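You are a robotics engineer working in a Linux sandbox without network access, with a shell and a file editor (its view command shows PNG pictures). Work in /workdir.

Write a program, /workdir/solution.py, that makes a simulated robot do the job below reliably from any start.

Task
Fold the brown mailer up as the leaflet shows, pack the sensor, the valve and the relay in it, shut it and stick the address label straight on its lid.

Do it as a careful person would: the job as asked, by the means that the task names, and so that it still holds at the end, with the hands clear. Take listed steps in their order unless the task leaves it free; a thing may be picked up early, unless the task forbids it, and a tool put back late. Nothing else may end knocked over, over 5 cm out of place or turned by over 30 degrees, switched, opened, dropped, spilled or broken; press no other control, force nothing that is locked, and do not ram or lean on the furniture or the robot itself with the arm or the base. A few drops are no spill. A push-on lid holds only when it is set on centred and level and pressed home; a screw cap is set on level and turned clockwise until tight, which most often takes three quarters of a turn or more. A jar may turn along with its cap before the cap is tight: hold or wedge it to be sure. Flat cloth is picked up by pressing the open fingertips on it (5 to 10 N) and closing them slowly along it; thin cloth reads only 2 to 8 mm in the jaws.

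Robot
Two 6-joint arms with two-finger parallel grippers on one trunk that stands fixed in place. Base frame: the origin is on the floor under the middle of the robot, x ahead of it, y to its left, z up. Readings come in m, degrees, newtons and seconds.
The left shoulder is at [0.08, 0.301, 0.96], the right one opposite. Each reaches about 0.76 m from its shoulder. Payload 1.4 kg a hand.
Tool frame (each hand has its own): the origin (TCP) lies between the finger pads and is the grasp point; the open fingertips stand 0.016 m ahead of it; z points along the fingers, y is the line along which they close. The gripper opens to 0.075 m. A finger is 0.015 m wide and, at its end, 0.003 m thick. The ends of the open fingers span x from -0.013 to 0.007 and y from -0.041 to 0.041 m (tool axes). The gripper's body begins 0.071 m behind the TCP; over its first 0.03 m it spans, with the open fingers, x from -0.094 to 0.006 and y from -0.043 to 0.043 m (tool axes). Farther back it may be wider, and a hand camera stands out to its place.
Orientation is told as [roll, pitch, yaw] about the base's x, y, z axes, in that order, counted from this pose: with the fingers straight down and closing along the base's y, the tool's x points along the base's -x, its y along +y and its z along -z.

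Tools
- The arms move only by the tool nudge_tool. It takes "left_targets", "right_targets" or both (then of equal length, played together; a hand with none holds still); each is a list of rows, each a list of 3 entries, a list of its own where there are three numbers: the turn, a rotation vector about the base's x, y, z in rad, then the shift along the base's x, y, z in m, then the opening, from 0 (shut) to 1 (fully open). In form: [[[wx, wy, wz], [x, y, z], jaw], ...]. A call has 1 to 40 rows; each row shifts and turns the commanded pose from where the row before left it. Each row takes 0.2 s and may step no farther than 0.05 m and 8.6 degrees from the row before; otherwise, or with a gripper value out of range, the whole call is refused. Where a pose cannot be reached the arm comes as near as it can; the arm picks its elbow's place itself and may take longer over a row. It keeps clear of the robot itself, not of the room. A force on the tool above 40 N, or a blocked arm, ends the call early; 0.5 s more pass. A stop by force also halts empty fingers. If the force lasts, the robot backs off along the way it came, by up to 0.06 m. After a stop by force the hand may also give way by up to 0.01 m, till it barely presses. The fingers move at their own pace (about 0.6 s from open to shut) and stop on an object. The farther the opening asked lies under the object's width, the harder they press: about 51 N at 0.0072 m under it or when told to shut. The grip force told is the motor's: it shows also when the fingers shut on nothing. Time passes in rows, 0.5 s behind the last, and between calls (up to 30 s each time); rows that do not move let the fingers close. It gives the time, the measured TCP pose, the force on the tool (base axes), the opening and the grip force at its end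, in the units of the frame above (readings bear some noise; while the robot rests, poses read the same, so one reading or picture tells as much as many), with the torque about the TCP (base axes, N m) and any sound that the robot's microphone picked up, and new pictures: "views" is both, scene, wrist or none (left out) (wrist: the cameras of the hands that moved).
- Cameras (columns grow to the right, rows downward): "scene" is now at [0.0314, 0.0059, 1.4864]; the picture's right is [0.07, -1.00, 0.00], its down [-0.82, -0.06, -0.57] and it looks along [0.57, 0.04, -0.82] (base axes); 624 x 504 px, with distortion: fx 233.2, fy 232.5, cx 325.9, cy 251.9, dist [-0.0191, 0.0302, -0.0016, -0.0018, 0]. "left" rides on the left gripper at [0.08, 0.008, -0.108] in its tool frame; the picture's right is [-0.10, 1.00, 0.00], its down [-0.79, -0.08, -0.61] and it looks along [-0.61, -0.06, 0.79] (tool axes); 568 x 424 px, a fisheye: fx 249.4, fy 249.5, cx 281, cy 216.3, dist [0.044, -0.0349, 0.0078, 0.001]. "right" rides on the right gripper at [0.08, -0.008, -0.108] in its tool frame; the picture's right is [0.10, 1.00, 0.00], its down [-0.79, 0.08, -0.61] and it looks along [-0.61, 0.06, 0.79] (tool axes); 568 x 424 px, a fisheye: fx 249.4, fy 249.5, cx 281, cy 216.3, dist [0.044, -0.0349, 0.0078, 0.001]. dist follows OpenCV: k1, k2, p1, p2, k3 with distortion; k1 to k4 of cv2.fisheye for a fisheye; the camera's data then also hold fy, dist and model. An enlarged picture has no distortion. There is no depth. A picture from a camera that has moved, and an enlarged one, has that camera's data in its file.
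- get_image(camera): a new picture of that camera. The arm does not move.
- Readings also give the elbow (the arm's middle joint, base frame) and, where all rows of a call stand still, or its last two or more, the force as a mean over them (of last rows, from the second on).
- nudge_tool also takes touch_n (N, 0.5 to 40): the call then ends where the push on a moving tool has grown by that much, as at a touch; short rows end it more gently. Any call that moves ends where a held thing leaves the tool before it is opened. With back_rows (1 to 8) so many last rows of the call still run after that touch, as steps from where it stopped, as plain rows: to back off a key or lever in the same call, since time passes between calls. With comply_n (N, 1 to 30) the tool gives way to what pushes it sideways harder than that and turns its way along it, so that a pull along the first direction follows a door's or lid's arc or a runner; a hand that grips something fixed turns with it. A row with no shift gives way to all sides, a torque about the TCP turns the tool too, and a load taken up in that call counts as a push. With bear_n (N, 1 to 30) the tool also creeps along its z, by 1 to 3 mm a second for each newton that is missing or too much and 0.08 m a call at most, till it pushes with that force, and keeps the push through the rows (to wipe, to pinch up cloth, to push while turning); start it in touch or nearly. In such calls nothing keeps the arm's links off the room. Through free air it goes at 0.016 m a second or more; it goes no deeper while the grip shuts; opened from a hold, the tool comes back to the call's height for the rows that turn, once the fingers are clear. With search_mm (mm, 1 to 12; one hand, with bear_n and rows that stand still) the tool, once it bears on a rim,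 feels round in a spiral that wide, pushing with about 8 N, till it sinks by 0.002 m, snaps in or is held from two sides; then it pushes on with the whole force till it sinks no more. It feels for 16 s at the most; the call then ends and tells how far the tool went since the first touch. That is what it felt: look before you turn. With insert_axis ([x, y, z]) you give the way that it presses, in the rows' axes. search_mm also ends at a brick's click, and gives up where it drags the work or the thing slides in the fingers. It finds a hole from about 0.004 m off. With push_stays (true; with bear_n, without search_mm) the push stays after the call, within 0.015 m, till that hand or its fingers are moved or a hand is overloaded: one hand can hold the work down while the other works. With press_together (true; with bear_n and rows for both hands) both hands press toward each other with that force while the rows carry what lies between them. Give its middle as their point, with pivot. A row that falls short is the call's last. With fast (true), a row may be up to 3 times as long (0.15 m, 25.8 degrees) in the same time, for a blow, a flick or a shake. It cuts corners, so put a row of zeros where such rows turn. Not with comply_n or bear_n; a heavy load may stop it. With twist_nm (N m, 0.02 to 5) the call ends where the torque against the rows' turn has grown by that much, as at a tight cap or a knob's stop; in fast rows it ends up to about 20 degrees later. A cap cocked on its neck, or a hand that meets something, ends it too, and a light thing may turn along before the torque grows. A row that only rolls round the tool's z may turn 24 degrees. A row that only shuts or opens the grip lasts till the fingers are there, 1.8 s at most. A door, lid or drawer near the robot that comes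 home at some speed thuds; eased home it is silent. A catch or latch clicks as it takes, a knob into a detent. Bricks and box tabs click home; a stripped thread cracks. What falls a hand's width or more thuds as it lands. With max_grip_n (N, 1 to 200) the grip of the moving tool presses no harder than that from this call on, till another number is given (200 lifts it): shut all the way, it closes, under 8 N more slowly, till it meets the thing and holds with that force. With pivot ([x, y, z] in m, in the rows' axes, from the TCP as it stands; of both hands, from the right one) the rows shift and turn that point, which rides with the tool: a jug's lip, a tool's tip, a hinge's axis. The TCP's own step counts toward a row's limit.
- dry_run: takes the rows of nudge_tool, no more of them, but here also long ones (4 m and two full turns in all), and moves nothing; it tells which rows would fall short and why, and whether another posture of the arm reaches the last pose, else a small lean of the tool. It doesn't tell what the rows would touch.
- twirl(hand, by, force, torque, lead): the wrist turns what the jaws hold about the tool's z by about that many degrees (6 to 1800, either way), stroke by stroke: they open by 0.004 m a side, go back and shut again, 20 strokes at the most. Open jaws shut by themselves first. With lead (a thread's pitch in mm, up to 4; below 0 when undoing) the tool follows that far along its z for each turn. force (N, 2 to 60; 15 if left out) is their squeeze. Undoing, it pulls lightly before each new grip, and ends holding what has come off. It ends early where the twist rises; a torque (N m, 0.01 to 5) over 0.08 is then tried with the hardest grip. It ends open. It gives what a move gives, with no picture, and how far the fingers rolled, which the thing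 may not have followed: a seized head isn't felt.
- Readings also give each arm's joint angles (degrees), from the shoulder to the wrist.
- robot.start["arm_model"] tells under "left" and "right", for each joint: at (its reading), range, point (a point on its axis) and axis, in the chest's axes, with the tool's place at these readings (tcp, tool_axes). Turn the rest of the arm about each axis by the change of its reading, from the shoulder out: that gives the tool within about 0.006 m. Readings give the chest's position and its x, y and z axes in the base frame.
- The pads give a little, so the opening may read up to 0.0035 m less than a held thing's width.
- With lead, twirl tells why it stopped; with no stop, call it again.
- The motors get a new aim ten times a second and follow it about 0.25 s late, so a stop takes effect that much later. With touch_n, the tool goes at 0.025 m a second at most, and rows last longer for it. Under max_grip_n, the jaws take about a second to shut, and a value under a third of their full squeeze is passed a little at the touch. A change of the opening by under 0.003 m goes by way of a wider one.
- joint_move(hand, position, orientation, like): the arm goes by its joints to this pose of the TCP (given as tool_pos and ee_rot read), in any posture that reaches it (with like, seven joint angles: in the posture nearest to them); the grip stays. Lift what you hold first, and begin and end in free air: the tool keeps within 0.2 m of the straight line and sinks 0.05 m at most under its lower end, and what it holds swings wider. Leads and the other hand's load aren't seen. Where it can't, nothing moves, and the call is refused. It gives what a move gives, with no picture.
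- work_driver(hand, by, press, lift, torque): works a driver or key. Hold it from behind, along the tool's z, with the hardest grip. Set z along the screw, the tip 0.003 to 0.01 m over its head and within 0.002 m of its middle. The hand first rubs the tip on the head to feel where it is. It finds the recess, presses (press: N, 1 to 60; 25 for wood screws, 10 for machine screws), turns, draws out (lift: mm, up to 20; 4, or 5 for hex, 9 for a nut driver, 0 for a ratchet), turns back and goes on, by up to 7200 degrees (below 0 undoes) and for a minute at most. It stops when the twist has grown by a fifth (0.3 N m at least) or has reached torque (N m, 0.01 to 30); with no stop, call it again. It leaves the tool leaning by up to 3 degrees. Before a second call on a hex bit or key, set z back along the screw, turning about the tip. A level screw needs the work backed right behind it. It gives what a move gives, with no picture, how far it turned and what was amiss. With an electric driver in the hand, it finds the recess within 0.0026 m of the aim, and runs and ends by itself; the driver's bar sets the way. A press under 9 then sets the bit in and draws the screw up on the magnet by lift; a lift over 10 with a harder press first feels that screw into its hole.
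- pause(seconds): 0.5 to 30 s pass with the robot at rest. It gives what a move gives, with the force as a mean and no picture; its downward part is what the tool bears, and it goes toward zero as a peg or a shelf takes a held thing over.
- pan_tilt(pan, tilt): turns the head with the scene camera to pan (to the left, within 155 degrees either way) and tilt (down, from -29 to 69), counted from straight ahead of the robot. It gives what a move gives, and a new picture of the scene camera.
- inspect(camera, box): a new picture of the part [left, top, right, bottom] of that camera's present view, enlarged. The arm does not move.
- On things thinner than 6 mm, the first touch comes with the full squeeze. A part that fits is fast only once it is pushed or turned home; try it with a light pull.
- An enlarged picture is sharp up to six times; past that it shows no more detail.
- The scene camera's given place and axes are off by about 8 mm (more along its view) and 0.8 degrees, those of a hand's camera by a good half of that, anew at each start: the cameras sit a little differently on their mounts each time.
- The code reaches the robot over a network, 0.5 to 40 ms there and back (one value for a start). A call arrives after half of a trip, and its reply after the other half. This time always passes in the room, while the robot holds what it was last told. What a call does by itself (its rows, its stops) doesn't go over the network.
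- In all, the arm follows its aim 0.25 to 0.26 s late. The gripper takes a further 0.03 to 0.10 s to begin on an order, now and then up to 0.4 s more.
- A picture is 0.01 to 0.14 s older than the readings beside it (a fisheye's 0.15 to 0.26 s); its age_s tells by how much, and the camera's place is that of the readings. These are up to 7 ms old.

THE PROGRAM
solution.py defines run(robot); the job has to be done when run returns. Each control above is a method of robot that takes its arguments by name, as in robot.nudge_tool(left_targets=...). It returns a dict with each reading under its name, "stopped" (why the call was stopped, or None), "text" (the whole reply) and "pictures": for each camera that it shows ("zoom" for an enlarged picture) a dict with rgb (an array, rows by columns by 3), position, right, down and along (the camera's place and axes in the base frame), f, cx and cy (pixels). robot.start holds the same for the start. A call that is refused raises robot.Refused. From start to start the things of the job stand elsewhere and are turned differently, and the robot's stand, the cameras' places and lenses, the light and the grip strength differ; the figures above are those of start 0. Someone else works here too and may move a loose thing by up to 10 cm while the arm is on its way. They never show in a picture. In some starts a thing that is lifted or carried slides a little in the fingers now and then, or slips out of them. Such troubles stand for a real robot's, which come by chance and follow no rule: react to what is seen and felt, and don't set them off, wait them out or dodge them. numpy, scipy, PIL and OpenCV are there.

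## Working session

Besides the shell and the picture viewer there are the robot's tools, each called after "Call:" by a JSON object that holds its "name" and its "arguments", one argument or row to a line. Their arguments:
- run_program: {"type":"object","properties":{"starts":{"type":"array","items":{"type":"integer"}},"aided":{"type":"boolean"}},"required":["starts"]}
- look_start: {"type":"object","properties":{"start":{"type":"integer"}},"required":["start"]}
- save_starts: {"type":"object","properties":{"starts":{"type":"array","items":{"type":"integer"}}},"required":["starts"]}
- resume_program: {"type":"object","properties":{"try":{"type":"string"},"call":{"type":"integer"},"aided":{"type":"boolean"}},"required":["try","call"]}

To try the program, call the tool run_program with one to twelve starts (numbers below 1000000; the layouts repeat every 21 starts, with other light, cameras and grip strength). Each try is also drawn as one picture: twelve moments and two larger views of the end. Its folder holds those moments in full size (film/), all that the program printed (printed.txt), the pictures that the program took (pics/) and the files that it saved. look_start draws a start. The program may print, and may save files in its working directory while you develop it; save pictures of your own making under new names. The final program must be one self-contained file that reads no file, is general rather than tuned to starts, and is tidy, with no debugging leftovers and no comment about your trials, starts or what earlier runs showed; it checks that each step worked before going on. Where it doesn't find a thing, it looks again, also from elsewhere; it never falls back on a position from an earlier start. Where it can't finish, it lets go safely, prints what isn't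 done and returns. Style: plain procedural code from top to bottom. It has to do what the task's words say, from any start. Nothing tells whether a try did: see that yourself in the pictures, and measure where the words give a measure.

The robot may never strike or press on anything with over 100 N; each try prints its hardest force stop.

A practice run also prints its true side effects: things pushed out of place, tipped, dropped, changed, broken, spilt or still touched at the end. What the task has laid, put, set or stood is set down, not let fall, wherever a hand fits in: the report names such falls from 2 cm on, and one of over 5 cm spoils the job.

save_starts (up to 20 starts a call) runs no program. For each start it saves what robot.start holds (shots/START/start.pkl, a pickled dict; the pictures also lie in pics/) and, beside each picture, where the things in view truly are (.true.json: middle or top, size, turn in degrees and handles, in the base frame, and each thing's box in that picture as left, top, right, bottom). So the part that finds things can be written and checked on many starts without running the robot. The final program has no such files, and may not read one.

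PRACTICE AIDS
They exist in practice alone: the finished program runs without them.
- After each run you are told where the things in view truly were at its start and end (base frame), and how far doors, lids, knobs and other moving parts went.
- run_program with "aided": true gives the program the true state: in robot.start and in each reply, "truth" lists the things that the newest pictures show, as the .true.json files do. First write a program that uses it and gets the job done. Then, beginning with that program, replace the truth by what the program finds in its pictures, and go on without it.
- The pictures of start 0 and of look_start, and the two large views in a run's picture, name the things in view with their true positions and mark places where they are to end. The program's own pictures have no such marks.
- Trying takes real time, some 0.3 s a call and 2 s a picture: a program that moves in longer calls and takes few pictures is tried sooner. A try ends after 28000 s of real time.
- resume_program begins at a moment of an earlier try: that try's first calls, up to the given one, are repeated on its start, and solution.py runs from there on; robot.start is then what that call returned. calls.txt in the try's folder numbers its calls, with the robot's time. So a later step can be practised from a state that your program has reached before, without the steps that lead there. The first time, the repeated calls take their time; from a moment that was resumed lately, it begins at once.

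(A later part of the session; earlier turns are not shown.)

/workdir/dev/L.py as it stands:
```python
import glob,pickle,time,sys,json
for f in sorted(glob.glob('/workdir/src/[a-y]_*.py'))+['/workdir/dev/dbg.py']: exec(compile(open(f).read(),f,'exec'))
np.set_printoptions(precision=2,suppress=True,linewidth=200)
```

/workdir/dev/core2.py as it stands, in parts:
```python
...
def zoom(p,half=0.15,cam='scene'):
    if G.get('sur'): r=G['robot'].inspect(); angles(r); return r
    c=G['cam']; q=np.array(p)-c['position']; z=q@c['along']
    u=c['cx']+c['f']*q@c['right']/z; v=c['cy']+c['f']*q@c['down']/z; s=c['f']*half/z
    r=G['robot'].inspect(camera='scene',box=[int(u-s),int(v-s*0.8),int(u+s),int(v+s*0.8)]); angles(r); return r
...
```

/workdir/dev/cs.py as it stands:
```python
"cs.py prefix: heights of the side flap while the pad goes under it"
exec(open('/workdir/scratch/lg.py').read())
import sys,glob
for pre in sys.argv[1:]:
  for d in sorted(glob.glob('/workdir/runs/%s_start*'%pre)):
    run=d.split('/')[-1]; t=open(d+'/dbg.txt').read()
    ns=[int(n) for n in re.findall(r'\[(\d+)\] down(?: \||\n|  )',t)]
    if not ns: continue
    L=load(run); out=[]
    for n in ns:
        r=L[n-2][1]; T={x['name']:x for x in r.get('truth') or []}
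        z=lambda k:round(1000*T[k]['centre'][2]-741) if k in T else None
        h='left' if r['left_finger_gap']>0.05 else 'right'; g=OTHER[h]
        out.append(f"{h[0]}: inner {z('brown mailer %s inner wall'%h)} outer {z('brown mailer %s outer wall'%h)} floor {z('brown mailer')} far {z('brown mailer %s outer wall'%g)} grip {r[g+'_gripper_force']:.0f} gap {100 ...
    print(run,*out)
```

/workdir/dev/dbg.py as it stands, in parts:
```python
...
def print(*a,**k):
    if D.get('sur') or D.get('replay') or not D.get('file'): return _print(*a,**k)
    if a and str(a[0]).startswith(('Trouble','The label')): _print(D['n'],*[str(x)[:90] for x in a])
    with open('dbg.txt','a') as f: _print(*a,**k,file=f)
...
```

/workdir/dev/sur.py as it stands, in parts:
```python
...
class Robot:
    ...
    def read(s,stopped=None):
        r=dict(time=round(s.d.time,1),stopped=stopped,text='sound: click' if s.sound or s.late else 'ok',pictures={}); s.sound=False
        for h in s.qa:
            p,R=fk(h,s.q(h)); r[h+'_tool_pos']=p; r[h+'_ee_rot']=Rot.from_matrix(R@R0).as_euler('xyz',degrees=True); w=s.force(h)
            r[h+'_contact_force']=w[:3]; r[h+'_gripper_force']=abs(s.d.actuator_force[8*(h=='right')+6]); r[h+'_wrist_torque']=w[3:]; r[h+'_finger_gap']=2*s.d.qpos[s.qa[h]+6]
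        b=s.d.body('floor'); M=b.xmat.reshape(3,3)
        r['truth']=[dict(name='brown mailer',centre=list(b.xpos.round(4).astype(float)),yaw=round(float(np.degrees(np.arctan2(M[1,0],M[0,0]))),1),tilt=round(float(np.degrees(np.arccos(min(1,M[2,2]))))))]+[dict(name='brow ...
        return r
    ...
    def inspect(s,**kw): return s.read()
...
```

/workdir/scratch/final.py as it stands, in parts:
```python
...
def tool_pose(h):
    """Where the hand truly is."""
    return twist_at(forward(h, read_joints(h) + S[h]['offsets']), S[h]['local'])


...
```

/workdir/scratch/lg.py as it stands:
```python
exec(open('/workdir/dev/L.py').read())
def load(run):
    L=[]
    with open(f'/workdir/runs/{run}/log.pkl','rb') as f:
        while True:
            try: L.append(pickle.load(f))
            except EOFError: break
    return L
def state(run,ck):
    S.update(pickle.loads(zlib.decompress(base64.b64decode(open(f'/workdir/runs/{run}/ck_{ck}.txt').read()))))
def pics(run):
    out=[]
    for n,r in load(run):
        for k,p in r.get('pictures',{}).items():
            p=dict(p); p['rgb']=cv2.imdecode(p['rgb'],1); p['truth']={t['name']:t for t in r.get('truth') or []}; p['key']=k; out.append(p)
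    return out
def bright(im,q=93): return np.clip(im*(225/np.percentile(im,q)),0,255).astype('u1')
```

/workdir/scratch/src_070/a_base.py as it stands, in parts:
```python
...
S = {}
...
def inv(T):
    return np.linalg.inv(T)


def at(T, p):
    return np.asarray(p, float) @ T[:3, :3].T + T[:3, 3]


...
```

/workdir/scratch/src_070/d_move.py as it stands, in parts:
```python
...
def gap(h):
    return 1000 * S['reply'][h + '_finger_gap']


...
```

```bash
cd /workdir; python3 dev/cs.py 072; for s in 79 84; do echo == $s; awk '/done: the right front ear/,0' runs/072_start$s/dbg.txt | cut -c1-260; done
```

```text
072_start79 r: inner 48 outer 47 floor 47 far 47 grip 55 gap 1.9; r: inner 35 outer 33 floor 0 far 1 grip 55 gap 2.1; l: inner 51 outer 51 floor 53 far 86 grip 55 gap 2.3; r: inner 34 outer 33 floor 0 far 33 grip 1 gap 30.6;
072_start84 r: inner 48 outer 48 floor 47 far 47 grip 51 gap 2.3; r: inner 47 outer 46 floor 46 far 46 grip 51 gap 2.1; r: inner 35 outer 33 floor 1 far 1 grip 51 gap 2.2; l: inner 50 outer 50 floor 52 far 85 grip 51 gap 2.0; r: inner 34 outer 33 floor 0 far 33 grip 2 gap 28.5;
== 79
   done: the right front ear
[167] look right [-0.2 -3.1 -0.6] [ 0.8 -0.1  3.1  0.9 -0.8 -0.9] 0.93 | Lfrontear=91 front=89 Rfrontear=92 Lbackear=89 box[ 4. -4.  2.] y-0 t0
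[173] down | Rinner=5 Lfrontear=91 Rwalltop=6 front=92 Router=12 Rfrontear=91 Rbackear=95 Lbackear=89 box[ 6. -9.  2.] y-1 t0
[174] up [-1.4  0.  -0.1] | Rinner=12 Lfrontear=91 front=92 Rwalltop=15 Router=90 Rfrontear=91 Rbackear=95 Lbackear=89 box[ 6. -9.  2.] y-1 t0
[178] look  [ 2.1 -5.2 -0.5] {'outerR': 45} 0.93 | Lfrontear=91 Rinner=1 Rwalltop=2 Lbackear=89 front=89 Router=44 box[ 6. -9.  2.] y-1 t0
CHECKPOINT 08 call 178 t 346.9
   done: the first side flap
[184] look  [-0.1  0.1 -0. ] {'back': 0} 0.93 | Lbackear=89 Rfrontear=91 front=89 Router=44 Rwalltop=2 Rbackear=95 box[ 4. -3.  1.] y-0 t0
[187] raised l at [-90.2  58.9  51.3] miss [-0.2 -0.1  1.5] rot [-0.4 -0.4 -0.1] F [-0.5 -4.6 14.5] gap 2.1 grip 55
[188] look  [ 0.2 -0.2 -0.1] {'back': 59} 0.81 | Lbackear=89 Rfrontear=91 front=89 Router=44 Rbackear=95 Lfrontear=91 back=58 box[ 4. -3.  1.] y-0 t0
[191] look  [-0.5  1.2 -0.7] {'back': 21} 0.9 | Lbackear=90 Rfrontear=91 front=89 Router=44 back=21 Rbackear=95 Rwalltop=2 box[ 3. -1.  1.] y-0 t0
[194] raised l at [-90.5  43.2  49.7] miss [-0.5  1.4  3.1] rot [ 0.1 -0.2  0.1] F [-1.7 -6.2 15.6] gap 2.0 grip 55
[195] look  [0.7 0.3 0. ] {'back': 80} 0.85 | Lbackear=89 Rfrontear=91 front=89 Lfrontear=91 Rbackear=95 Router=44 back=79 box[ 3. -2.  1.] y1 t0
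[198] look  [-0.8  1.1 -0.9] {'back': 29} 0.87 | Lbackear=91 Rfrontear=91 front=88 Router=44 back=30 Rbackear=94 Rwalltop=2 box[ 3. -2.  1.] y-0 t0
[201] raised l at [-90.8  35.3  46.2] miss [-0.8 -0.4  2.5] rot [ 0.1 -0.1  0.1] F [-1.3 -6.3 15.6] gap 2.1 grip 55
[202] look  [ 0.6  0.5 -0. ] {'back': 88} 0.84 | Lbackear=89 Rfrontear=91 Lfrontear=91 front=88 Rbackear=94 Router=44 back=88 box[ 4. -3.  1.] y1 t0
[206] look  [-0.7  0.8 -0.5] {'back': 88} 0.86 | Lbackear=90 Lfrontear=91 back=87 front=88 Rbackear=94 box[ 3. -2.  1.] y-0 t0
[206] edge front 0.26 87.5 | Lbackear=90 Lfrontear=91 back=87 front=88 Rbackear=94 box[ 4. -3.  1.] y0 t0
[208] up [-4.2 -6.6 -5.5] | Rinner=4 Lbackear=90 Rwalltop=6 Lfrontear=91 Router=90 Rbackear=94 box[ 4. -3.  1.] y0 t0
[209] level [  4.7  -9.9 -15. ] | Rwalltop=98 Lbackear=91 Rinner=14 Router=90 Rbackear=94 Rfrontear=91 Lfrontear=91 box[ 3. -4.  1.] y-1 t0
[210] down [ 3.2 -3.8 -4.1] 30.200000000000003 | Rinner=60 Router=90 Lbackear=91 Rbackear=92 Rwalltop=99 Rfrontear=91 Lfrontear=91 box[ 3. -4.  1.] y-1 t0
[211] down | Rinner=60 Router=90 Lbackear=91 Rbackear=92 Rwalltop=99 Rfrontear=91 Lfrontear=91 box[ 3. -4.  1.] y-1 t0
  ! 212 ['stopped in row 3 (right hand): the held thing left the tool; the commanded pose is now the measured one']
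[214] squeezed r at [ 84.1 -30.1  78.4] miss [-2.2  0.1  7.2] rot [-1.6  2.2 -1.4] F [3.3 0.4 5.3] gap 8.8 grip 55
[214]  | Rinner=112 Router=90 Lbackear=91 Rbackear=90 Rwalltop=68 Rfrontear=90 Lfrontear=91 box[-1. -0.  2.] y1 t0
  ! 216 ['heard: click, click']
[216] pressed r at [ 91.8 -33.1  60.3] miss [ 0.7 -2.9  1.1] rot [-0.2 -1.  -0.2] F [ 0.3 -3.2 26.2] gap 9.5 grip 8
[216]  | Router=90 Rinner=95 Rbackear=90 Lbackear=90 Rwalltop=86 Rfrontear=90 Lfrontear=91 box[-1. -0.  1.] y1 t0
[221] look  [-2.8  2.5  0.6] {'back': 84, 'lid': 1} 0.79 | Lfrontear=90 Lbackear=90 front=88 box[-0. -1.  1.] y1 t0
CHECKPOINT 09 call 221 t 425.8
   done: the first side wall
[224] look left [ 1.3 -2.8  0.4] [ 0.7  0.3  1.2 -0.7 -0.5  0.9] 0.91 | Rfrontear=90 front=88 Rwalltop=88 Rinner=92 Router=90 Rbackear=90 Lfrontear=90 box[ 2. -4.  1.] y0 t0
[230] down | Linner=6 Lwalltop=7 Rfrontear=90 front=91 Rinner=92 Rwalltop=88 Router=90 Louter=13 Lfrontear=90 Rbackear=90 box[ -3. -10.   2.] y1 t0
[231] up [-0.3 -2.3 -1.9] | Linner=12 Rfrontear=90 front=91 Lwalltop=17 Rinner=92 Rwalltop=88 Router=90 Louter=90 Rbackear=90 box[ -3. -10.   1.] y1 t0
[234] up [  6.2 -10.6  -3.4] | Linner=7 Rfrontear=90 Lwalltop=11 front=91 Rinner=92 Rwalltop=88 Router=90 Louter=90 Lbackear=90 box[ -3. -10.   1.] y1 t0
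[235] level [ -2.6 -15.8 -15.3] | Linner=21 Lwalltop=89 Louter=90 Lbackear=90 Rfrontear=90 Lfrontear=90 front=91 Rinner=92 Rwalltop=88 Router=90 box[ -3. -10.   1.] y1 t0
[236] down [-7.2 -7.1 -7.6] 30.599999999999998 | Linner=77 Louter=90 Lbackear=90 Lwalltop=84 Lfrontear=90 Rfrontear=90 front=91 Rinner=92 Rwalltop=88 Router=90 box[-1. -8.  1.] y0 t0
[237] down | Linner=77 Louter=90 Lbackear=90 Lwalltop=84 Lfrontear=90 Rfrontear=90 front=91 Rinner=92 Rwalltop=88 Router=90 box[-1. -8.  1.] y0 t0
[239] squeezed l at [-89.1 -32.7  72.5] miss [-2.7 -2.6  1.4] rot [-1.4 -2.   1.2] F [-3.4  1.8  2.8] gap 8.9 grip 52
[239]  | Louter=90 Linner=111 Lbackear=90 Lwalltop=69 Lfrontear=90 Rfrontear=90 front=91 Rinner=92 Rwalltop=88 Router=90 box[ 1. -6.  2.] y-1 t0
  ! 241 ['heard: click, click']
[241] pressed l at [-95.2 -36.7  59.2] miss [-4.1 -6.5 -0. ] rot [-1.   0.9  0.1] F [-1.  -7.5 33.6] gap 9.0 grip 7
[241]  | Louter=90 Linner=93 Lbackear=90 Lwalltop=88 Lfrontear=90 Rfrontear=90 front=91 Rinner=92 Rwalltop=88 Router=90 box[ 1. -6.  1.] y-1 t0
[246] look  [-2.2 -2.9 -1.3] {'back': 84, 'lid': 2} 0.75 | Lwalltop=89 Lfrontear=90 Louter=90 Linner=91 Lbackear=90 front=91 box[ 0. -6.  1.] y-1 t0
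CHECKPOINT 10 call 246 t 478.3
   done: the second side wall
== 84
   done: the right front ear
[142] look right [-0.4 -1.3 -0.1] [ 0.3 -0.1  2.3  0.6 -0.8 -0.5] 0.98 | Lfrontear=91 front=89 Rfrontear=92 Lbackear=90 box[ 9. -3.  2.] y-1 t0
[148] down | Lfrontear=91 front=91 Rfrontear=92 Lbackear=90 box[ 11. -10.   2.] y-2 t0
[149] up [-10.    3.1  -7.8] | Lfrontear=91 front=92 Rfrontear=92 Rbackear=95 Lbackear=90 box[ 11. -10.   2.] y-2 t0
[153] look  [ 2.8 -8.2 -0.5] {'outerR': 1} 0.93 | Lfrontear=91 Lbackear=90 front=89 box[ 11. -10.   2.] y-2 t0
[153] Traceback (most recent call last):
  File "solution.py", line 2356, in attempt
    step(*arguments)
    ~~~~^^^^^^^^^^^^
  File "solution.py", line 2221, in raise_first_flap
    require(fold('outer' + LETTER[h]) > 28, 'a side flap does not stay up')
    ~~~~~~~^^^^^^^^^^^^^^^^^^^^^^^^^^^^^^^^^^^^^^^^^^^^^^^^^^^^^^^^^^^^^^^^
  File "solution.py", line 420, in require
    raise Failed(trouble)
<run_path>.Failed: a side flap does not stay up
 | Lfrontear=91 Lbackear=90 front=89 box[ 9. -2.  2.] y-1 t0
Trouble: a side flap does not stay up
[157] look  [ 0.2 -0.1  0.1] {'outerL': 0, 'outerR': 1} 0.93 | Lfrontear=91 Lbackear=90 front=89 box[ 9. -2.  2.] y-1 t0
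[160] look right [ 0.6 -1.5 -0.2] [ 0.4  0.2  2.1  0.6 -0.7 -0.5] 0.92 | Lfrontear=91 front=89 Rfrontear=92 Lbackear=90 box[ 8. -2.  2.] y-1 t0
[166] down | Rinner=5 Lfrontear=91 Rwalltop=6 front=92 Router=11 Rfrontear=92 Rbackear=95 Lbackear=90 box[ 9. -8.  2.] y-1 t0
[167] up [-1.2  1.3  1.9] | Rinner=11 Lfrontear=91 front=92 Rwalltop=12 Router=90 Rfrontear=92 Rbackear=95 Lbackear=90 box[ 9. -8.  2.] y-1 t0
[171] look  [ 1.  -5.9  0.1] {'outerR': 44} 0.92 | Lfrontear=91 Lbackear=90 Rinner=1 front=89 Rwalltop=1 box[ 9. -8.  2.] y-1 t0
CHECKPOINT 08 call 171 t 345.0
   done: the first side flap
[177] look  [ 0.3 -0.   0. ] {'back': 0} 0.92 | Lbackear=90 Rfrontear=92 front=89 Router=44 Rwalltop=1 Rbackear=95 box[ 8. -2.  1.] y-1 t0
[181] raised l at [-87.3  57.2  51.5] miss [ 2.7 -2.   1.7] rot [-0.2  0.4  0.2] F [-1.4 -3.5 14. ] gap 2.1 grip 51
[182] look  [ 0.2 -0.   0. ] {'back': 59} 0.87 | Lbackear=90 Rfrontear=92 front=89 Router=44 Rbackear=95 Lfrontear=91 back=58 box[ 8. -2.  1.] y-1 t0
[185] look  [-0.4  1.3 -0.8] {'back': 20} 0.93 | Lbackear=91 Rfrontear=92 front=88 Router=43 back=21 Rbackear=95 Rwalltop=1 box[ 8. -1.  1.] y-1 t0
[190] raised l at [-87.6  40.5  43.8] miss [ 2.4 -1.9 -3.1] rot [-0.6  0.4 -0. ] F [0.7 2.1 6.6] gap 2.0 grip 50
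[191] look  [ 0.5 -0.1  0.3] {'back': 80} 0.84 | Lbackear=89 Rfrontear=92 front=88 Lfrontear=91 Rbackear=95 Router=43 back=80 box[ 7. -2.  1.] y-0 t0
[194] look  [-0.7  0.9 -0.8] {'back': 29} 0.94 | Lbackear=91 Rfrontear=92 front=88 Router=43 back=30 Rbackear=95 Rwalltop=1 box[ 8. -1.  1.] y-2 t0
[199] raised l at [-87.4  32.9  40. ] miss [ 2.6 -2.7 -3.8] rot [-0.8  0.4 -0.8] F [1.7 2.  5.9] gap 2.2 grip 51
[200] look  [0.9 0.3 0.2] {'back': 89} 0.87 | Lbackear=89 Rfrontear=92 Lfrontear=91 front=88 Rbackear=94 Router=43 back=89 box[ 8. -2.  1.] y-1 t0
[204] look  [-0.9 -0.4  0.3] {'back': 87} 0.85 | Lbackear=90 Lfrontear=91 back=86 front=88 Rbackear=94 box[ 7. -2.  1.] y-0 t0
[204] edge front 0.29 87.5 | Lbackear=90 Lfrontear=91 back=86 front=88 Rbackear=94 box[ 8. -2.  1.] y-0 t0
[206] up [-8.3 -6.2 -4.2] | Lbackear=90 Rinner=5 Rwalltop=6 Lfrontear=91 Router=90 Rbackear=94 box[ 8. -2.  1.] y-0 t0
[207] level [  4.5 -10.4 -15.2] | Rwalltop=97 Lbackear=90 Rinner=13 Router=90 Rbackear=94 Rfrontear=92 Lfrontear=91 box[ 8. -3.  1.] y-1 t0
[208] down [ 1.3 -1.5 -3.3] 30.4 | Rinner=58 Lbackear=90 Router=90 Rbackear=92 Rwalltop=98 Rfrontear=92 Lfrontear=91 box[ 8. -2.  2.] y-0 t0
[209] down | Rinner=58 Lbackear=90 Router=90 Rbackear=92 Rwalltop=98 Rfrontear=92 Lfrontear=91 box[ 8. -2.  2.] y-0 t0
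[211] squeezed r at [ 81.8 -27.4  75.9] miss [-4.6  2.8  4.8] rot [-0.7  2.8 -0.2] F [0.2 0.8 4.9] gap 9.0 grip 51
[211]  | Rinner=108 Router=90 Lbackear=90 Rbackear=90 Rwalltop=72 Rfrontear=90 Lfrontear=91 box[3. 2. 1.] y1 t0
  ! 213 ['heard: click, click']
[213] pressed r at [ 89.2 -29.6  58.6] miss [-1.8  0.6 -0.6] rot [ 1.  -0.1  0.6] F [ 0.6 -2.7 25.4] gap 9.7 grip 8
[213]  | Router=90 Rinner=92 Lbackear=90 Rbackear=90 Rwalltop=89 Rfrontear=90 Lfrontear=91 box[3. 2. 1.] y1 t0
[218] look  [-4.5  2.7  1.3] {'back': 84, 'lid': 1} 0.8 | Lfrontear=91 Lbackear=90 front=88 box[3. 1. 1.] y1 t0
CHECKPOINT 09 call 218 t 426.9
   done: the first side wall
[221] look left [-2.7 -1.2  0.5] [ 0.4 -0.6  1.2 -0.7 -0.3  0. ] 0.87 | Rfrontear=90 front=88 Rwalltop=89 Rinner=91 Router=90 Rbackear=90 Lfrontear=91 box[ 7. -2.  1.] y-1 t0
[227] down | Linner=5 Lwalltop=6 Rfrontear=90 front=91 Rinner=91 Router=90 Rwalltop=89 Louter=12 Lfrontear=91 Rbackear=90 box[ 7. -8.  2.] y1 t0
[228] up [-0.4 -2.6 -0.3] | Linner=10 Rfrontear=90 front=91 Lwalltop=12 Rinner=91 Router=90 Rwalltop=89 Louter=90 Lfrontear=91 box[ 7. -8.  1.] y-0 t0
[231] up [ 7.1 -7.  -1.8] | Linner=5 Lwalltop=7 Rfrontear=90 front=91 Rinner=91 Router=90 Rwalltop=89 Louter=90 Lbackear=90 box[ 7. -8.  2.] y-0 t0
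[232] level [ -1.2 -11.4 -12.4] | Lwalltop=90 Linner=19 Louter=90 Lbackear=91 Lfrontear=91 Rfrontear=90 front=91 Rinner=91 Router=90 Rwalltop=89 box[ 7. -8.  1.] y-0 t0
[233] down [-1.6 -6.7 -5.6] 28.5 | Linner=70 Louter=90 Lbackear=90 Lwalltop=91 Lfrontear=91 Rfrontear=90 front=91 Rinner=91 Router=90 Rwalltop=89 box[ 7. -8.  1.] y-0 t0
[234] down | Linner=70 Louter=90 Lbackear=90 Lwalltop=91 Lfrontear=91 Rfrontear=90 front=91 Rinner=91 Router=90 Rwalltop=89 box[ 7. -8.  1.] y-0 t0
  ! 235 ['stopped in row 3 (left hand): the held thing left the tool; the commanded pose is now the measured one']
[237] squeezed l at [-84.2 -31.8  71.8] miss [ 2.2 -1.7  0.7] rot [-1.2 -2.2  0.4] F [-0.9  0.5  1.8] gap 8.6 grip 50
[237]  | Louter=90 Linner=106 Lbackear=90 Lwalltop=74 Lfrontear=90 Rfrontear=90 front=91 Rinner=91 Router=90 Rwalltop=88 box[10. -5.  2.] y-1 t1
  ! 239 ["left hand out of reach, approached as far as the arm can: row 9 (row 9: the arm would meet the robot's body; short by 0.005 m and 1.0 degrees)", 'heard: click, click']
  ! 240 ["left hand out of reach, approached as far as the arm can: row 1 (row 1: the arm would meet the robot's body; short by 0.005 m and 1.0 degrees)"]
  ! 241 ["left hand out of reach, approached as far as the arm can: row 1 (row 1: the arm would meet the robot's body; short by 0.005 m and 1.0 degrees)"]
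[241] pressed l at [-91.  -37.2  57. ] miss [ 0.1 -7.  -2.2] rot [-1.2  0.4 -0.6] F [ 1.4 -3.8 26.9] gap 9.2 grip 8
[241]  | Louter=90 Linner=92 Lbackear=90 Lwalltop=88 Lfrontear=90 Rfrontear=90 front=91 Rinner=91 Router=90 Rwalltop=88 box[ 9. -6.  1.] y-1 t0
[246] look  [ 1.5 -3.6 -0.1] {'back': 84, 'lid': 2} 0.75 | Lwalltop=88 Lfrontear=90 Louter=90 Linner=91 Lbackear=90 front=91 back=84 box[ 9. -6.  1.] y-1 t0
CHECKPOINT 10 call 246 t 482.8
   done: the second side wall
```

```bash
cd /workdir; cat dev/hands.py; python3 - <<'E'
exec(open('/workdir/scratch/lg.py').read())
np.set_printoptions(precision=1,suppress=True,linewidth=200)
run='072_start84'
state(run,'07')
L=load(run)
for n in list(range(140,153))+list(range(158,169)):
    name,r=L[n-1]
    if 'left_tool_pos' not in r: continue
    S['reply']=r
    T={x['name']:x for x in r.get('truth') or []}
    g=lambda k:at(inv(S['box']),1000*np.array(T[k]['centre'])) if k in T else None
    print(n,name,'R tip',at(inv(S['box'])@tool_pose('right'),[0,-37.5,16]),at(inv(S['box'])@tool_pose('right'),[0,37.5,16]),'gap',round(gap('right')),'F',S['box'][:3,:3].T@r['right_contact_force'],'inner',g('brown mailer right inner wall'),'box',g('brown mailer'),T.get('brown mailer',{}).get('tilt'))
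E
```

```text
exec(open('/workdir/scratch/lg.py').read())
import sys
run,ck,a,b=sys.argv[1],sys.argv[2],int(sys.argv[3]),int(sys.argv[4])
L=load(run); state(run,ck)
print(S['box'][:2,3], S['left']['offsets'], S['right']['offsets'])
for i in range(a,b+1):
    n,r=L[i-1]
    if n!='nudge_tool': continue
    S['reply']=r
    t={x['name']:x for x in r.get('truth') or []}
    print(i,*[(at(inv(S['box'])@forward(h,read_joints(h)+S[h]['offsets']),TIP).round().tolist(), (S['box'][:3,:3].T@r[h+'_contact_force']).round().tolist(), read_joints(h).round().astype(int).tolist()) for h in SIDE], [round(v['now']) for k,v in t.items() if k.endswith('front wall')], (r['stopped'] or '')[:30])
140 nudge_tool R tip [237.6 -14.2  34.1] [188.5 -26.6  89.3] gap 75 F [0.6 0.1 0. ] inner [206.3  -4.8   2. ] box [ 8.8 -2.5  2. ] 0
141 pause R tip [237.5 -14.4  34. ] [188.3 -26.7  89.3] gap 75 F [-0.3  0.2  0.9] inner [206.3  -4.8   2. ] box [ 8.8 -2.5  2. ] 0
143 nudge_tool R tip [236.5 -15.2  26.2] [187.3 -27.1  81.5] gap 74 F [ 1.6 -5.1  8.6] inner [206.9  -9.8   2. ] box [ 9.5 -6.6  2. ] 0
144 nudge_tool R tip [236.3 -15.   26.2] [187.1 -26.7  81.5] gap 74 F [ 3.5 -6.7  9.4] inner [206.9  -9.8   2. ] box [ 9.5 -6.6  2. ] 0
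145 nudge_tool R tip [236.2 -14.8  26.2] [187.  -26.5  81.5] gap 74 F [ 3.8 -8.3 11. ] inner [206.9  -9.8   2. ] box [ 9.5 -6.6  2. ] 0
146 nudge_tool R tip [236.2 -14.6  26. ] [186.9 -26.3  81.4] gap 74 F [  3.4 -11.8  13.5] inner [206.9  -9.8   2. ] box [ 9.5 -6.6  2. ] 0
147 nudge_tool R tip [231.7 -10.4  23.5] [178.2 -17.4  75.6] gap 74 F [ 13.6 -13.3  19.7] inner [209.7 -12.1  49. ] box [12.4 -7.9 48. ] 10
148 nudge_tool R tip [230.2  -8.9  23.6] [176.2 -14.7  75.3] gap 74 F [ 13.7 -12.9  17.3] inner [208.4 -16.    2. ] box [ 11.1 -11.8   2. ] 0
149 nudge_tool R tip [79.7  1.3 97.6] [ 13.4 -17.1 127.5] gap 45 F [ 2.8 -3.1 -0.5] inner None box [ 11.1 -11.8   2. ] 0
150 nudge_tool R tip [262.6  -1.2  60.3] [210.6 -22.4 110. ] gap 74 F [-0.8 -0.1 -2.4] inner [208.4 -16.    2. ] box [ 11.1 -11.8   2. ] 0
151 nudge_tool R tip [262.8  -6.2 132.2] [211.5 -28.  182.3] gap 74 F [-1.3 -0.6 -1.4] inner [208.4 -16.    2. ] box [ 11.1 -11.8   2. ] 0
152 nudge_tool R tip [ 498.2 -158.8  200.1] [ 423.5 -152.9  199.9] gap 74 F [0.3 2.5 0.7] inner [208.4 -16.    2. ] box [ 11.1 -11.8   2. ] 0
158 nudge_tool R tip [238.9 -28.3  38.1] [189.6 -39.5  93.5] gap 74 F [ 1.1  0.  -0.3] inner [208.4 -16.    2. ] box [ 11.1 -11.8   2. ] 0
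159 pause R tip [238.9 -26.9  38.2] [189.7 -38.5  93.5] gap 74 F [0.1 0.5 1.5] inner [208.4 -16.    2. ] box [ 11.1 -11.8   2. ] 0
161 nudge_tool R tip [238.7 -27.6  20.7] [189.3 -39.2  75.9] gap 74 F [ 0.1 -0.4  1.6] inner [209.1 -20.    3. ] box [ 11.8 -15.8   2. ] 0
162 nudge_tool R tip [238.7 -27.3  21. ] [189.3 -38.9  76.2] gap 74 F [ 0.1  1.3 -1.4] inner [209.1 -20.    3. ] box [ 11.8 -15.8   2. ] 0
163 nudge_tool R tip [238.7 -26.4  22.3] [189.4 -38.1  77.5] gap 74 F [ 1.   0.5 -2.2] inner [209.1 -20.    3. ] box [ 11.8 -15.8   2. ] 0
164 nudge_tool R tip [238.8 -25.5  24.1] [189.4 -37.4  79.2] gap 74 F [ 0.7  0.6 -1.8] inner [209.1 -20.    3. ] box [ 11.8 -15.8   2. ] 0
165 nudge_tool R tip [209.7 -27.9  13.3] [159.4 -38.7  67.9] gap 75 F [ 1.9  2.2 -0.7] inner [209. -21.  48.] box [ 12.7 -16.9  47. ] 10
166 nudge_tool R tip [206.9 -26.3  15.4] [156.7 -36.9  70.1] gap 75 F [ 2.   1.8 -1.8] inner [205.8 -23.8  28. ] box [ 12.5 -18.9   2. ] 0
167 nudge_tool R tip [ 92.8 -11.6 107.4] [ 25.7 -28.2 136.4] gap 45 F [ 2.7 -3.5  1.3] inner [ 91.6 -21.4 103. ] box [ 12.5 -18.9   2. ] 0
168 nudge_tool R tip [269.2 -14.9  71.6] [217.1 -35.  121.7] gap 75 F [ 0.1 -0.2 -1.2] inner [179.7 -23.6  74. ] box [ 12.5 -18.9   2. ] 0
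```

```bash
cd /workdir; grep -n "stopped\|force" runs/072_start79/dbg.txt | cut -c1-250; cat > solution.py <<'E'
import numpy as np, cv2
def run(robot):
    r=robot.start
    for k in ('left_tool_pos','left_ee_rot','left_contact_force','left_finger_gap','right_tool_pos','right_ee_rot','right_contact_force','right_finger_gap','stopped'): print(k,r.get(k))
    r=robot.inspect(camera='scene',box=[120,130,500,420])
    for t in r['truth']:
        print(t['name'],t.get('centre'),t.get('now'),t.get('yaw'),t.get('tilt'))
    robot.get_image(camera='left')
E
```

```text
38:  ! 106 ['stopped in row 4 (left hand): the force on the tool passed its limit at 40 N (the readings are from after the stop); the commanded pose is now the measured one']
88:  ! 212 ['stopped in row 3 (right hand): the held thing left the tool; the commanded pose is now the measured one']
```

Call:
{"name": "resume_program", "arguments": {
  "try": "071_start79",
  "call": 267,
  "aided": true
}}

```text
start 79: the program ran to its end; ended at 504 s after 2 calls; force stops 0; side effects: none; picture: runs/073_start79/film.png
truly, at the start (base frame, m): brown mailer middle [0.309, 0.081, 0.741], turned -77.0 degrees; sensor middle [0.476, 0.338, 0.748], turned -85.0 degrees; brown mailer inside top [0.313, 0.082, 0.743], turned -77.0 degrees; valve middle [0.293, 0.368, 0.749], turned 66.0 degrees; relay middle [0.398, 0.353, 0.75], turned -64.0 degrees; address label middle [0.533, -0.23, 0.815], turned -115.0 degrees; brown mailer front wall middle [0.221, 0.06, 0.741], turned to 0.0 degrees (shut 90.0, open 0.0); brown mailer right front ear middle [0.249, -0.053, 0.741], turned to -0.0 degrees (shut 90.0, open 0.0); brown mailer right outer wall middle [0.339, -0.042, 0.741],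 turned to -0.0 degrees (shut 90.0, open 0.0); brown mailer right wall top middle [0.347, -0.076, 0.741], turned to 0.0 degrees (shut 90.0, open 0.0); brown mailer left inner wall middle [0.263, 0.273, 0.741], turned to 0.0 degrees (shut 90.0, open 0.0); brown mailer left back ear middle [0.37, 0.215, 0.741], turned to 0.0 degrees (shut 90.0, open 0.0); brown mailer left wall top middle [0.272, 0.238, 0.741], turned to 0.0 degrees (shut 90.0, open 0.0); brown mailer back wall middle [0.398, 0.102, 0.741], turned to -0.0 degrees (shut 90.0, open 0.0); brown mailer right inner wall middle [0.355, -0.111, 0.741], turned to 0.0 degrees (shut 90.0, open 0.0); brown mailer right back ear middle [0.424, -0.011, 0.741], turned to 0.0 degrees (shut 90.0, open 0.0)
truly, at the end (base frame, m): brown mailer middle [0.423, 0.056, 0.741], turned -91.0 degrees; sensor middle [0.476, 0.338, 0.748], turned -85.0 degrees; brown mailer inside top [0.427, 0.056, 0.743], turned -91.0 degrees; valve middle [0.567, 0.297, 0.749], turned 0.0 degrees; relay middle [0.577, 0.382, 0.75], turned 1.0 degrees; address label middle [0.533, -0.23, 0.815], turned -115.0 degrees; brown mailer front wall middle [0.365, 0.057, 0.774], turned to 91.1 degrees (shut 90.0, open 0.0); brown mailer left inner wall middle [0.428, 0.253, 0.743], turned to 0.2 degrees (shut 90.0, open 0.0); brown mailer left wall top middle [0.427, 0.217, 0.742], turned to 0.4 degrees (shut 90.0, open 0.0); brown mailer left lid wing middle [0.497, 0.16, 0.864], turned to 0.2 degrees (shut 90.0, open 0.0); brown mailer left front ear middle [0.392, 0.155, 0.772], turned to 71.6 degrees (shut 90.0, open 0.0); brown mailer left outer wall middle [0.426, 0.182, 0.742], turned to 0.3 degrees (shut 90.0, open 0.0); brown mailer left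 back ear middle [0.461, 0.145, 0.775], turned to 88.8 degrees (shut 90.0, open 0.0); brown mailer right inner wall middle [0.421, -0.031, 0.775], turned to 91.2 degrees (shut 90.0, open 0.0); brown mailer right outer wall middle [0.421, -0.038, 0.774], turned to 89.6 degrees (shut 90.0, open 0.0); brown mailer right wall top middle [0.421, -0.035, 0.807], turned to 88.2 degrees (shut 90.0, open 0.0)
truly, parts that move: brown mailer front wall turns from 90 (shut) to 0 (open) degrees: 0 at the start, 0 to 162.1 on the way, 91.1 at the end; brown mailer right front ear turns from 90 (shut) to 0 (open) degrees: -0 at the start, -78.9 to 172 on the way, 89.5 at the end; brown mailer right outer wall turns from 90 (shut) to 0 (open) degrees: -0 at the start, -0 to 90.4 on the way, 89.6 at the end; brown mailer right wall top turns from 90 (shut) to 0 (open) degrees: 0 at the start, 0 to 98.8 on the way, 88.2 at the end; brown mailer left inner wall turns from 90 (shut) to 0 (open) degrees: 0 at the start, 0 to 0.2 on the way, 0.2 at the end; brown mailer left back ear turns from 90 (shut) to 0 (open) degrees: 0 at the start, 0 to 172 on the way, 88.8 at the end; brown mailer left wall top turns from 90 (shut) to 0 (open) degrees: 0 at the start, 0 to 0.5 on the way, 0.4 at the end; brown mailer back wall turns from 90 (shut) to 0 (open) degrees: -0 at the start, -0.2 to 90.4 on the way, 87.2 at the end
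left_tool_pos [0.4194, 0.2382, 0.8387]
left_ee_rot [-51.8, -15.6, 7.8]
left_contact_force [1.7, 1.8, -1.3]
left_finger_gap 0.0749
right_tool_pos [0.2967, 0.0025, 0.7577]
right_ee_rot [4.8, -24.8, 85.4]
right_contact_force [0.5, 0.6, 7.7]
right_finger_gap 0.0001
stopped None
brown mailer [0.423, 0.056, 0.741] None -91.0 0
sensor [0.476, 0.338, 0.748] None -85.0 0
brown mailer inside None None -91.0 None
valve [0.567, 0.297, 0.749] None 0.0 0
relay [0.577, 0.382, 0.75] None 1.0 0
address label [0.533, -0.23, 0.815] None -115.0 0
brown mailer front wall [0.365, 0.057, 0.774] 91.1 None None
brown mailer left inner wall [0.428, 0.253, 0.743] 0.2 None None
brown mailer left wall top [0.427, 0.217, 0.742] 0.4 None None
brown mailer right front ear [0.389, -0.034, 0.772] 89.5 None None
brown mailer left lid wing [0.497, 0.16, 0.864] 0.2 None None
brown mailer left front ear [0.392, 0.155, 0.772] 71.6 None None
brown mailer left outer wall [0.426, 0.182, 0.742] 0.3 None None
brown mailer left back ear [0.461, 0.145, 0.775] 88.8 None None
brown mailer right inner wall [0.421, -0.031, 0.775] 91.2 None None
brown mailer right outer wall [0.421, -0.038, 0.774] 89.6 None None
```

```bash
cd /workdir; cat dev/pp.py; python3 dev/pp.py 071_start79 3 560 282 287 301 304 338 342; cat runs/071_start79/pics/304_left.json; grep -n "" runs/072_start79/dbg.txt | sed -n 28,44p | cut -c1-240
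```

```text
"pp.py run cols width n n n : montage of a run's own pictures"
import cv2,numpy as np,glob,sys
run,cols,w=sys.argv[1],int(sys.argv[2]),int(sys.argv[3]); I=[]
for n in sys.argv[4:]:
    f=glob.glob(f'/workdir/runs/{run}/pics/{int(n):03d}_*.png')[0]
    i=cv2.imread(f); i=np.clip(i*(225/np.percentile(i,90)),0,255).astype('u1'); i=cv2.resize(i,(w,int(w*.78)),interpolation=cv2.INTER_AREA); cv2.putText(i,n,(5,20),0,0.6,(0,0,255),2); I.append(i)
I+=[I[0]*0]*(-len(I)%cols); cv2.imwrite('/workdir/scratch/m.png',np.vstack([np.hstack(I[i:i+cols]) for i in range(0,len(I),cols)]))
{"position": [0.2964, 0.3926, 0.8522], "right": [0.2732, 0.6318, -0.7254], "down": [0.7244, 0.361, 0.5872], "along": [0.6329, -0.6859, -0.3591], "f": 249.4, "cx": 281.0, "cy": 216.3, "fy": 249.5, "dist": [0.044, -0.0349, 0.0078, 0.001], "model": "fisheye", "age_s": 0.214}28:[74] catch [-6.8  1.6 -9.4] | Lbackear=32 box[ 3. -3.  2.] y0 t0
29:[78] look  [0.2 0.6 0. ] {'back_earL': 14} 0.95 | Lbackear=12 box[ 3. -3.  1.] y0 t0
30:[81] look left [ 0.7 -1.2 -0.1] [ 0.3  0.2  0.5 -0.   0.1  0.3] 0.89 | Lbackear=12 box[ 3. -3.  1.] y-0 t0
31:[90] look  [-0.7  1.3  0.1] {'back_earL': 95} 0.94 | Lbackear=95 box[ 3. -2.  1.] y0 t0
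32:CHECKPOINT 03 call 90 t 155.6
33:   done: the left back ear
34:[93] pinch 2.1 [-1.3 -0.4 -4.3] | Lbackear=89 box[ 3. -3.  1.] y-0 t0
35:[94] tilted [-2.4  3.  -3.3] | Lbackear=88 front=36 Louter=1 back=1 Router=5 box[  2. -16.  37.] y1 t36
36:[98] look  [-3.1  0.6 -0.4] {'front': 10} 0.88 | Lbackear=89 box[ 0. -3.  2.] y-0 t0
37:[101] look left [ 2.6 -0.5  0.5] [ 0.1  0.6 -2.3 -0.   0.6  0.2] 0.83 | front=11 Lbackear=89 box[ 3. -4.  2.] y0 t0
38:  ! 106 ['stopped in row 4 (left hand): the force on the tool passed its limit at 40 N (the readings are from after the stop); the commanded pose is now the measured one']
39:[109] 178 [ 1.7 -1.9  8. ] | front=162 Lfrontear=-79 Rfrontear=-79 Lbackear=89 box[ 1. -2.  1.] y-0 t0
40:[113] look  [-2.5  0.7 -0.6] {'front': 86, 'front_earL': -39, 'front_earR': -39} 0.91 | Lfrontear=-39 Lbackear=89 Rfrontear=-39 front=88 box[ 1. -2.  2.] y-0 t0
41:[113] edge front 0.27 86.5 | Lfrontear=-39 Lbackear=89 Rfrontear=-39 front=88 box[ 3. -3.  2.] y1 t0
42:[113] edge front 0.27 86.5 | Lfrontear=-39 Lbackear=89 Rfrontear=-39 front=88 box[ 3. -3.  2.] y1 t0
43:CHECKPOINT 04 call 113 t 214.8
44:   done: the front wall
```

View /workdir/scratch/m.png

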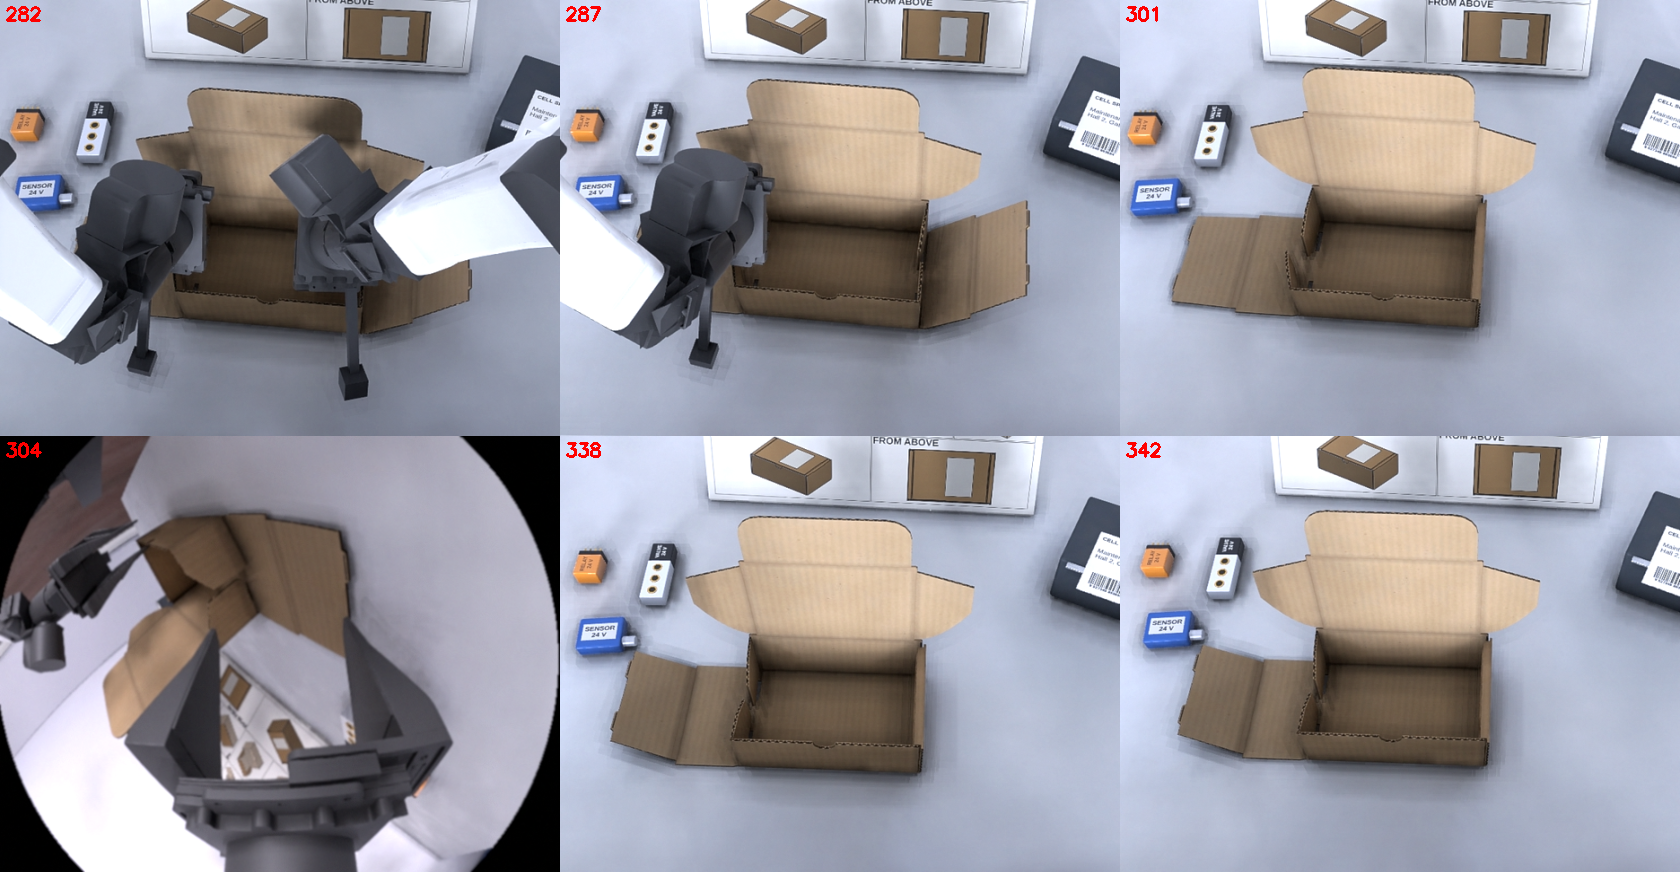

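```bash
cd /workdir; ls runs/071_start79/pics/*.png | xargs -n1 basename | tr '\n' ' '; python3 - <<'E'
import cv2,numpy as np,glob
I=[]
fs=[f for f in sorted(glob.glob('/workdir/runs/071_start79/pics/*zoom.png')) if 170<int(f.split('/')[-1][:3])<302][-12:]
for f in fs:
    i=cv2.imread(f); i=np.clip(i*(225/np.percentile(i,90)),0,255).astype('u1'); H,W=i.shape[:2]
    i=i[int(H*.3):int(H*.85),int(W*.05):int(W*.8)]
    i=cv2.resize(i,(420,240),interpolation=cv2.INTER_AREA); cv2.putText(i,f.split('/')[-1][:3],(5,20),0,0.6,(0,0,255),2); I.append(i)
I+=[I[0]*0]*(-len(I)%4); cv2.imwrite('/workdir/scratch/m.png',np.vstack([np.hstack(I[i:i+4]) for i in range(0,len(I),4)]))
E
```

```text
000_left.png 000_right.png 000_scene.png 002_scene.png 003_zoom.png 006_left.png 010_left.png 014_left.png 018_left.png 023_right.png 026_right.png 030_right.png 034_right.png 038_scene.png 039_zoom.png 040_zoom.png 044_left.png 064_zoom.png 068_left.png 088_zoom.png 096_zoom.png 104_zoom.png 107_left.png 120_zoom.png 124_left.png 140_zoom.png 143_left.png 154_zoom.png 163_zoom.png 167_left.png 181_zoom.png 184_right.png 199_zoom.png 202_right.png 212_zoom.png 215_left.png 226_zoom.png 229_right.png 237_zoom.png 240_right.png 250_zoom.png 257_zoom.png 263_zoom.png 266_zoom.png 273_zoom.png 276_zoom.png 282_zoom.png 287_zoom.png 301_zoom.png 304_left.png 338_zoom.png 342_zoom.png 344_zoom.png 349_zoom.png 351_zoom.png 355_zoom.png 357_zoom.png 
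```

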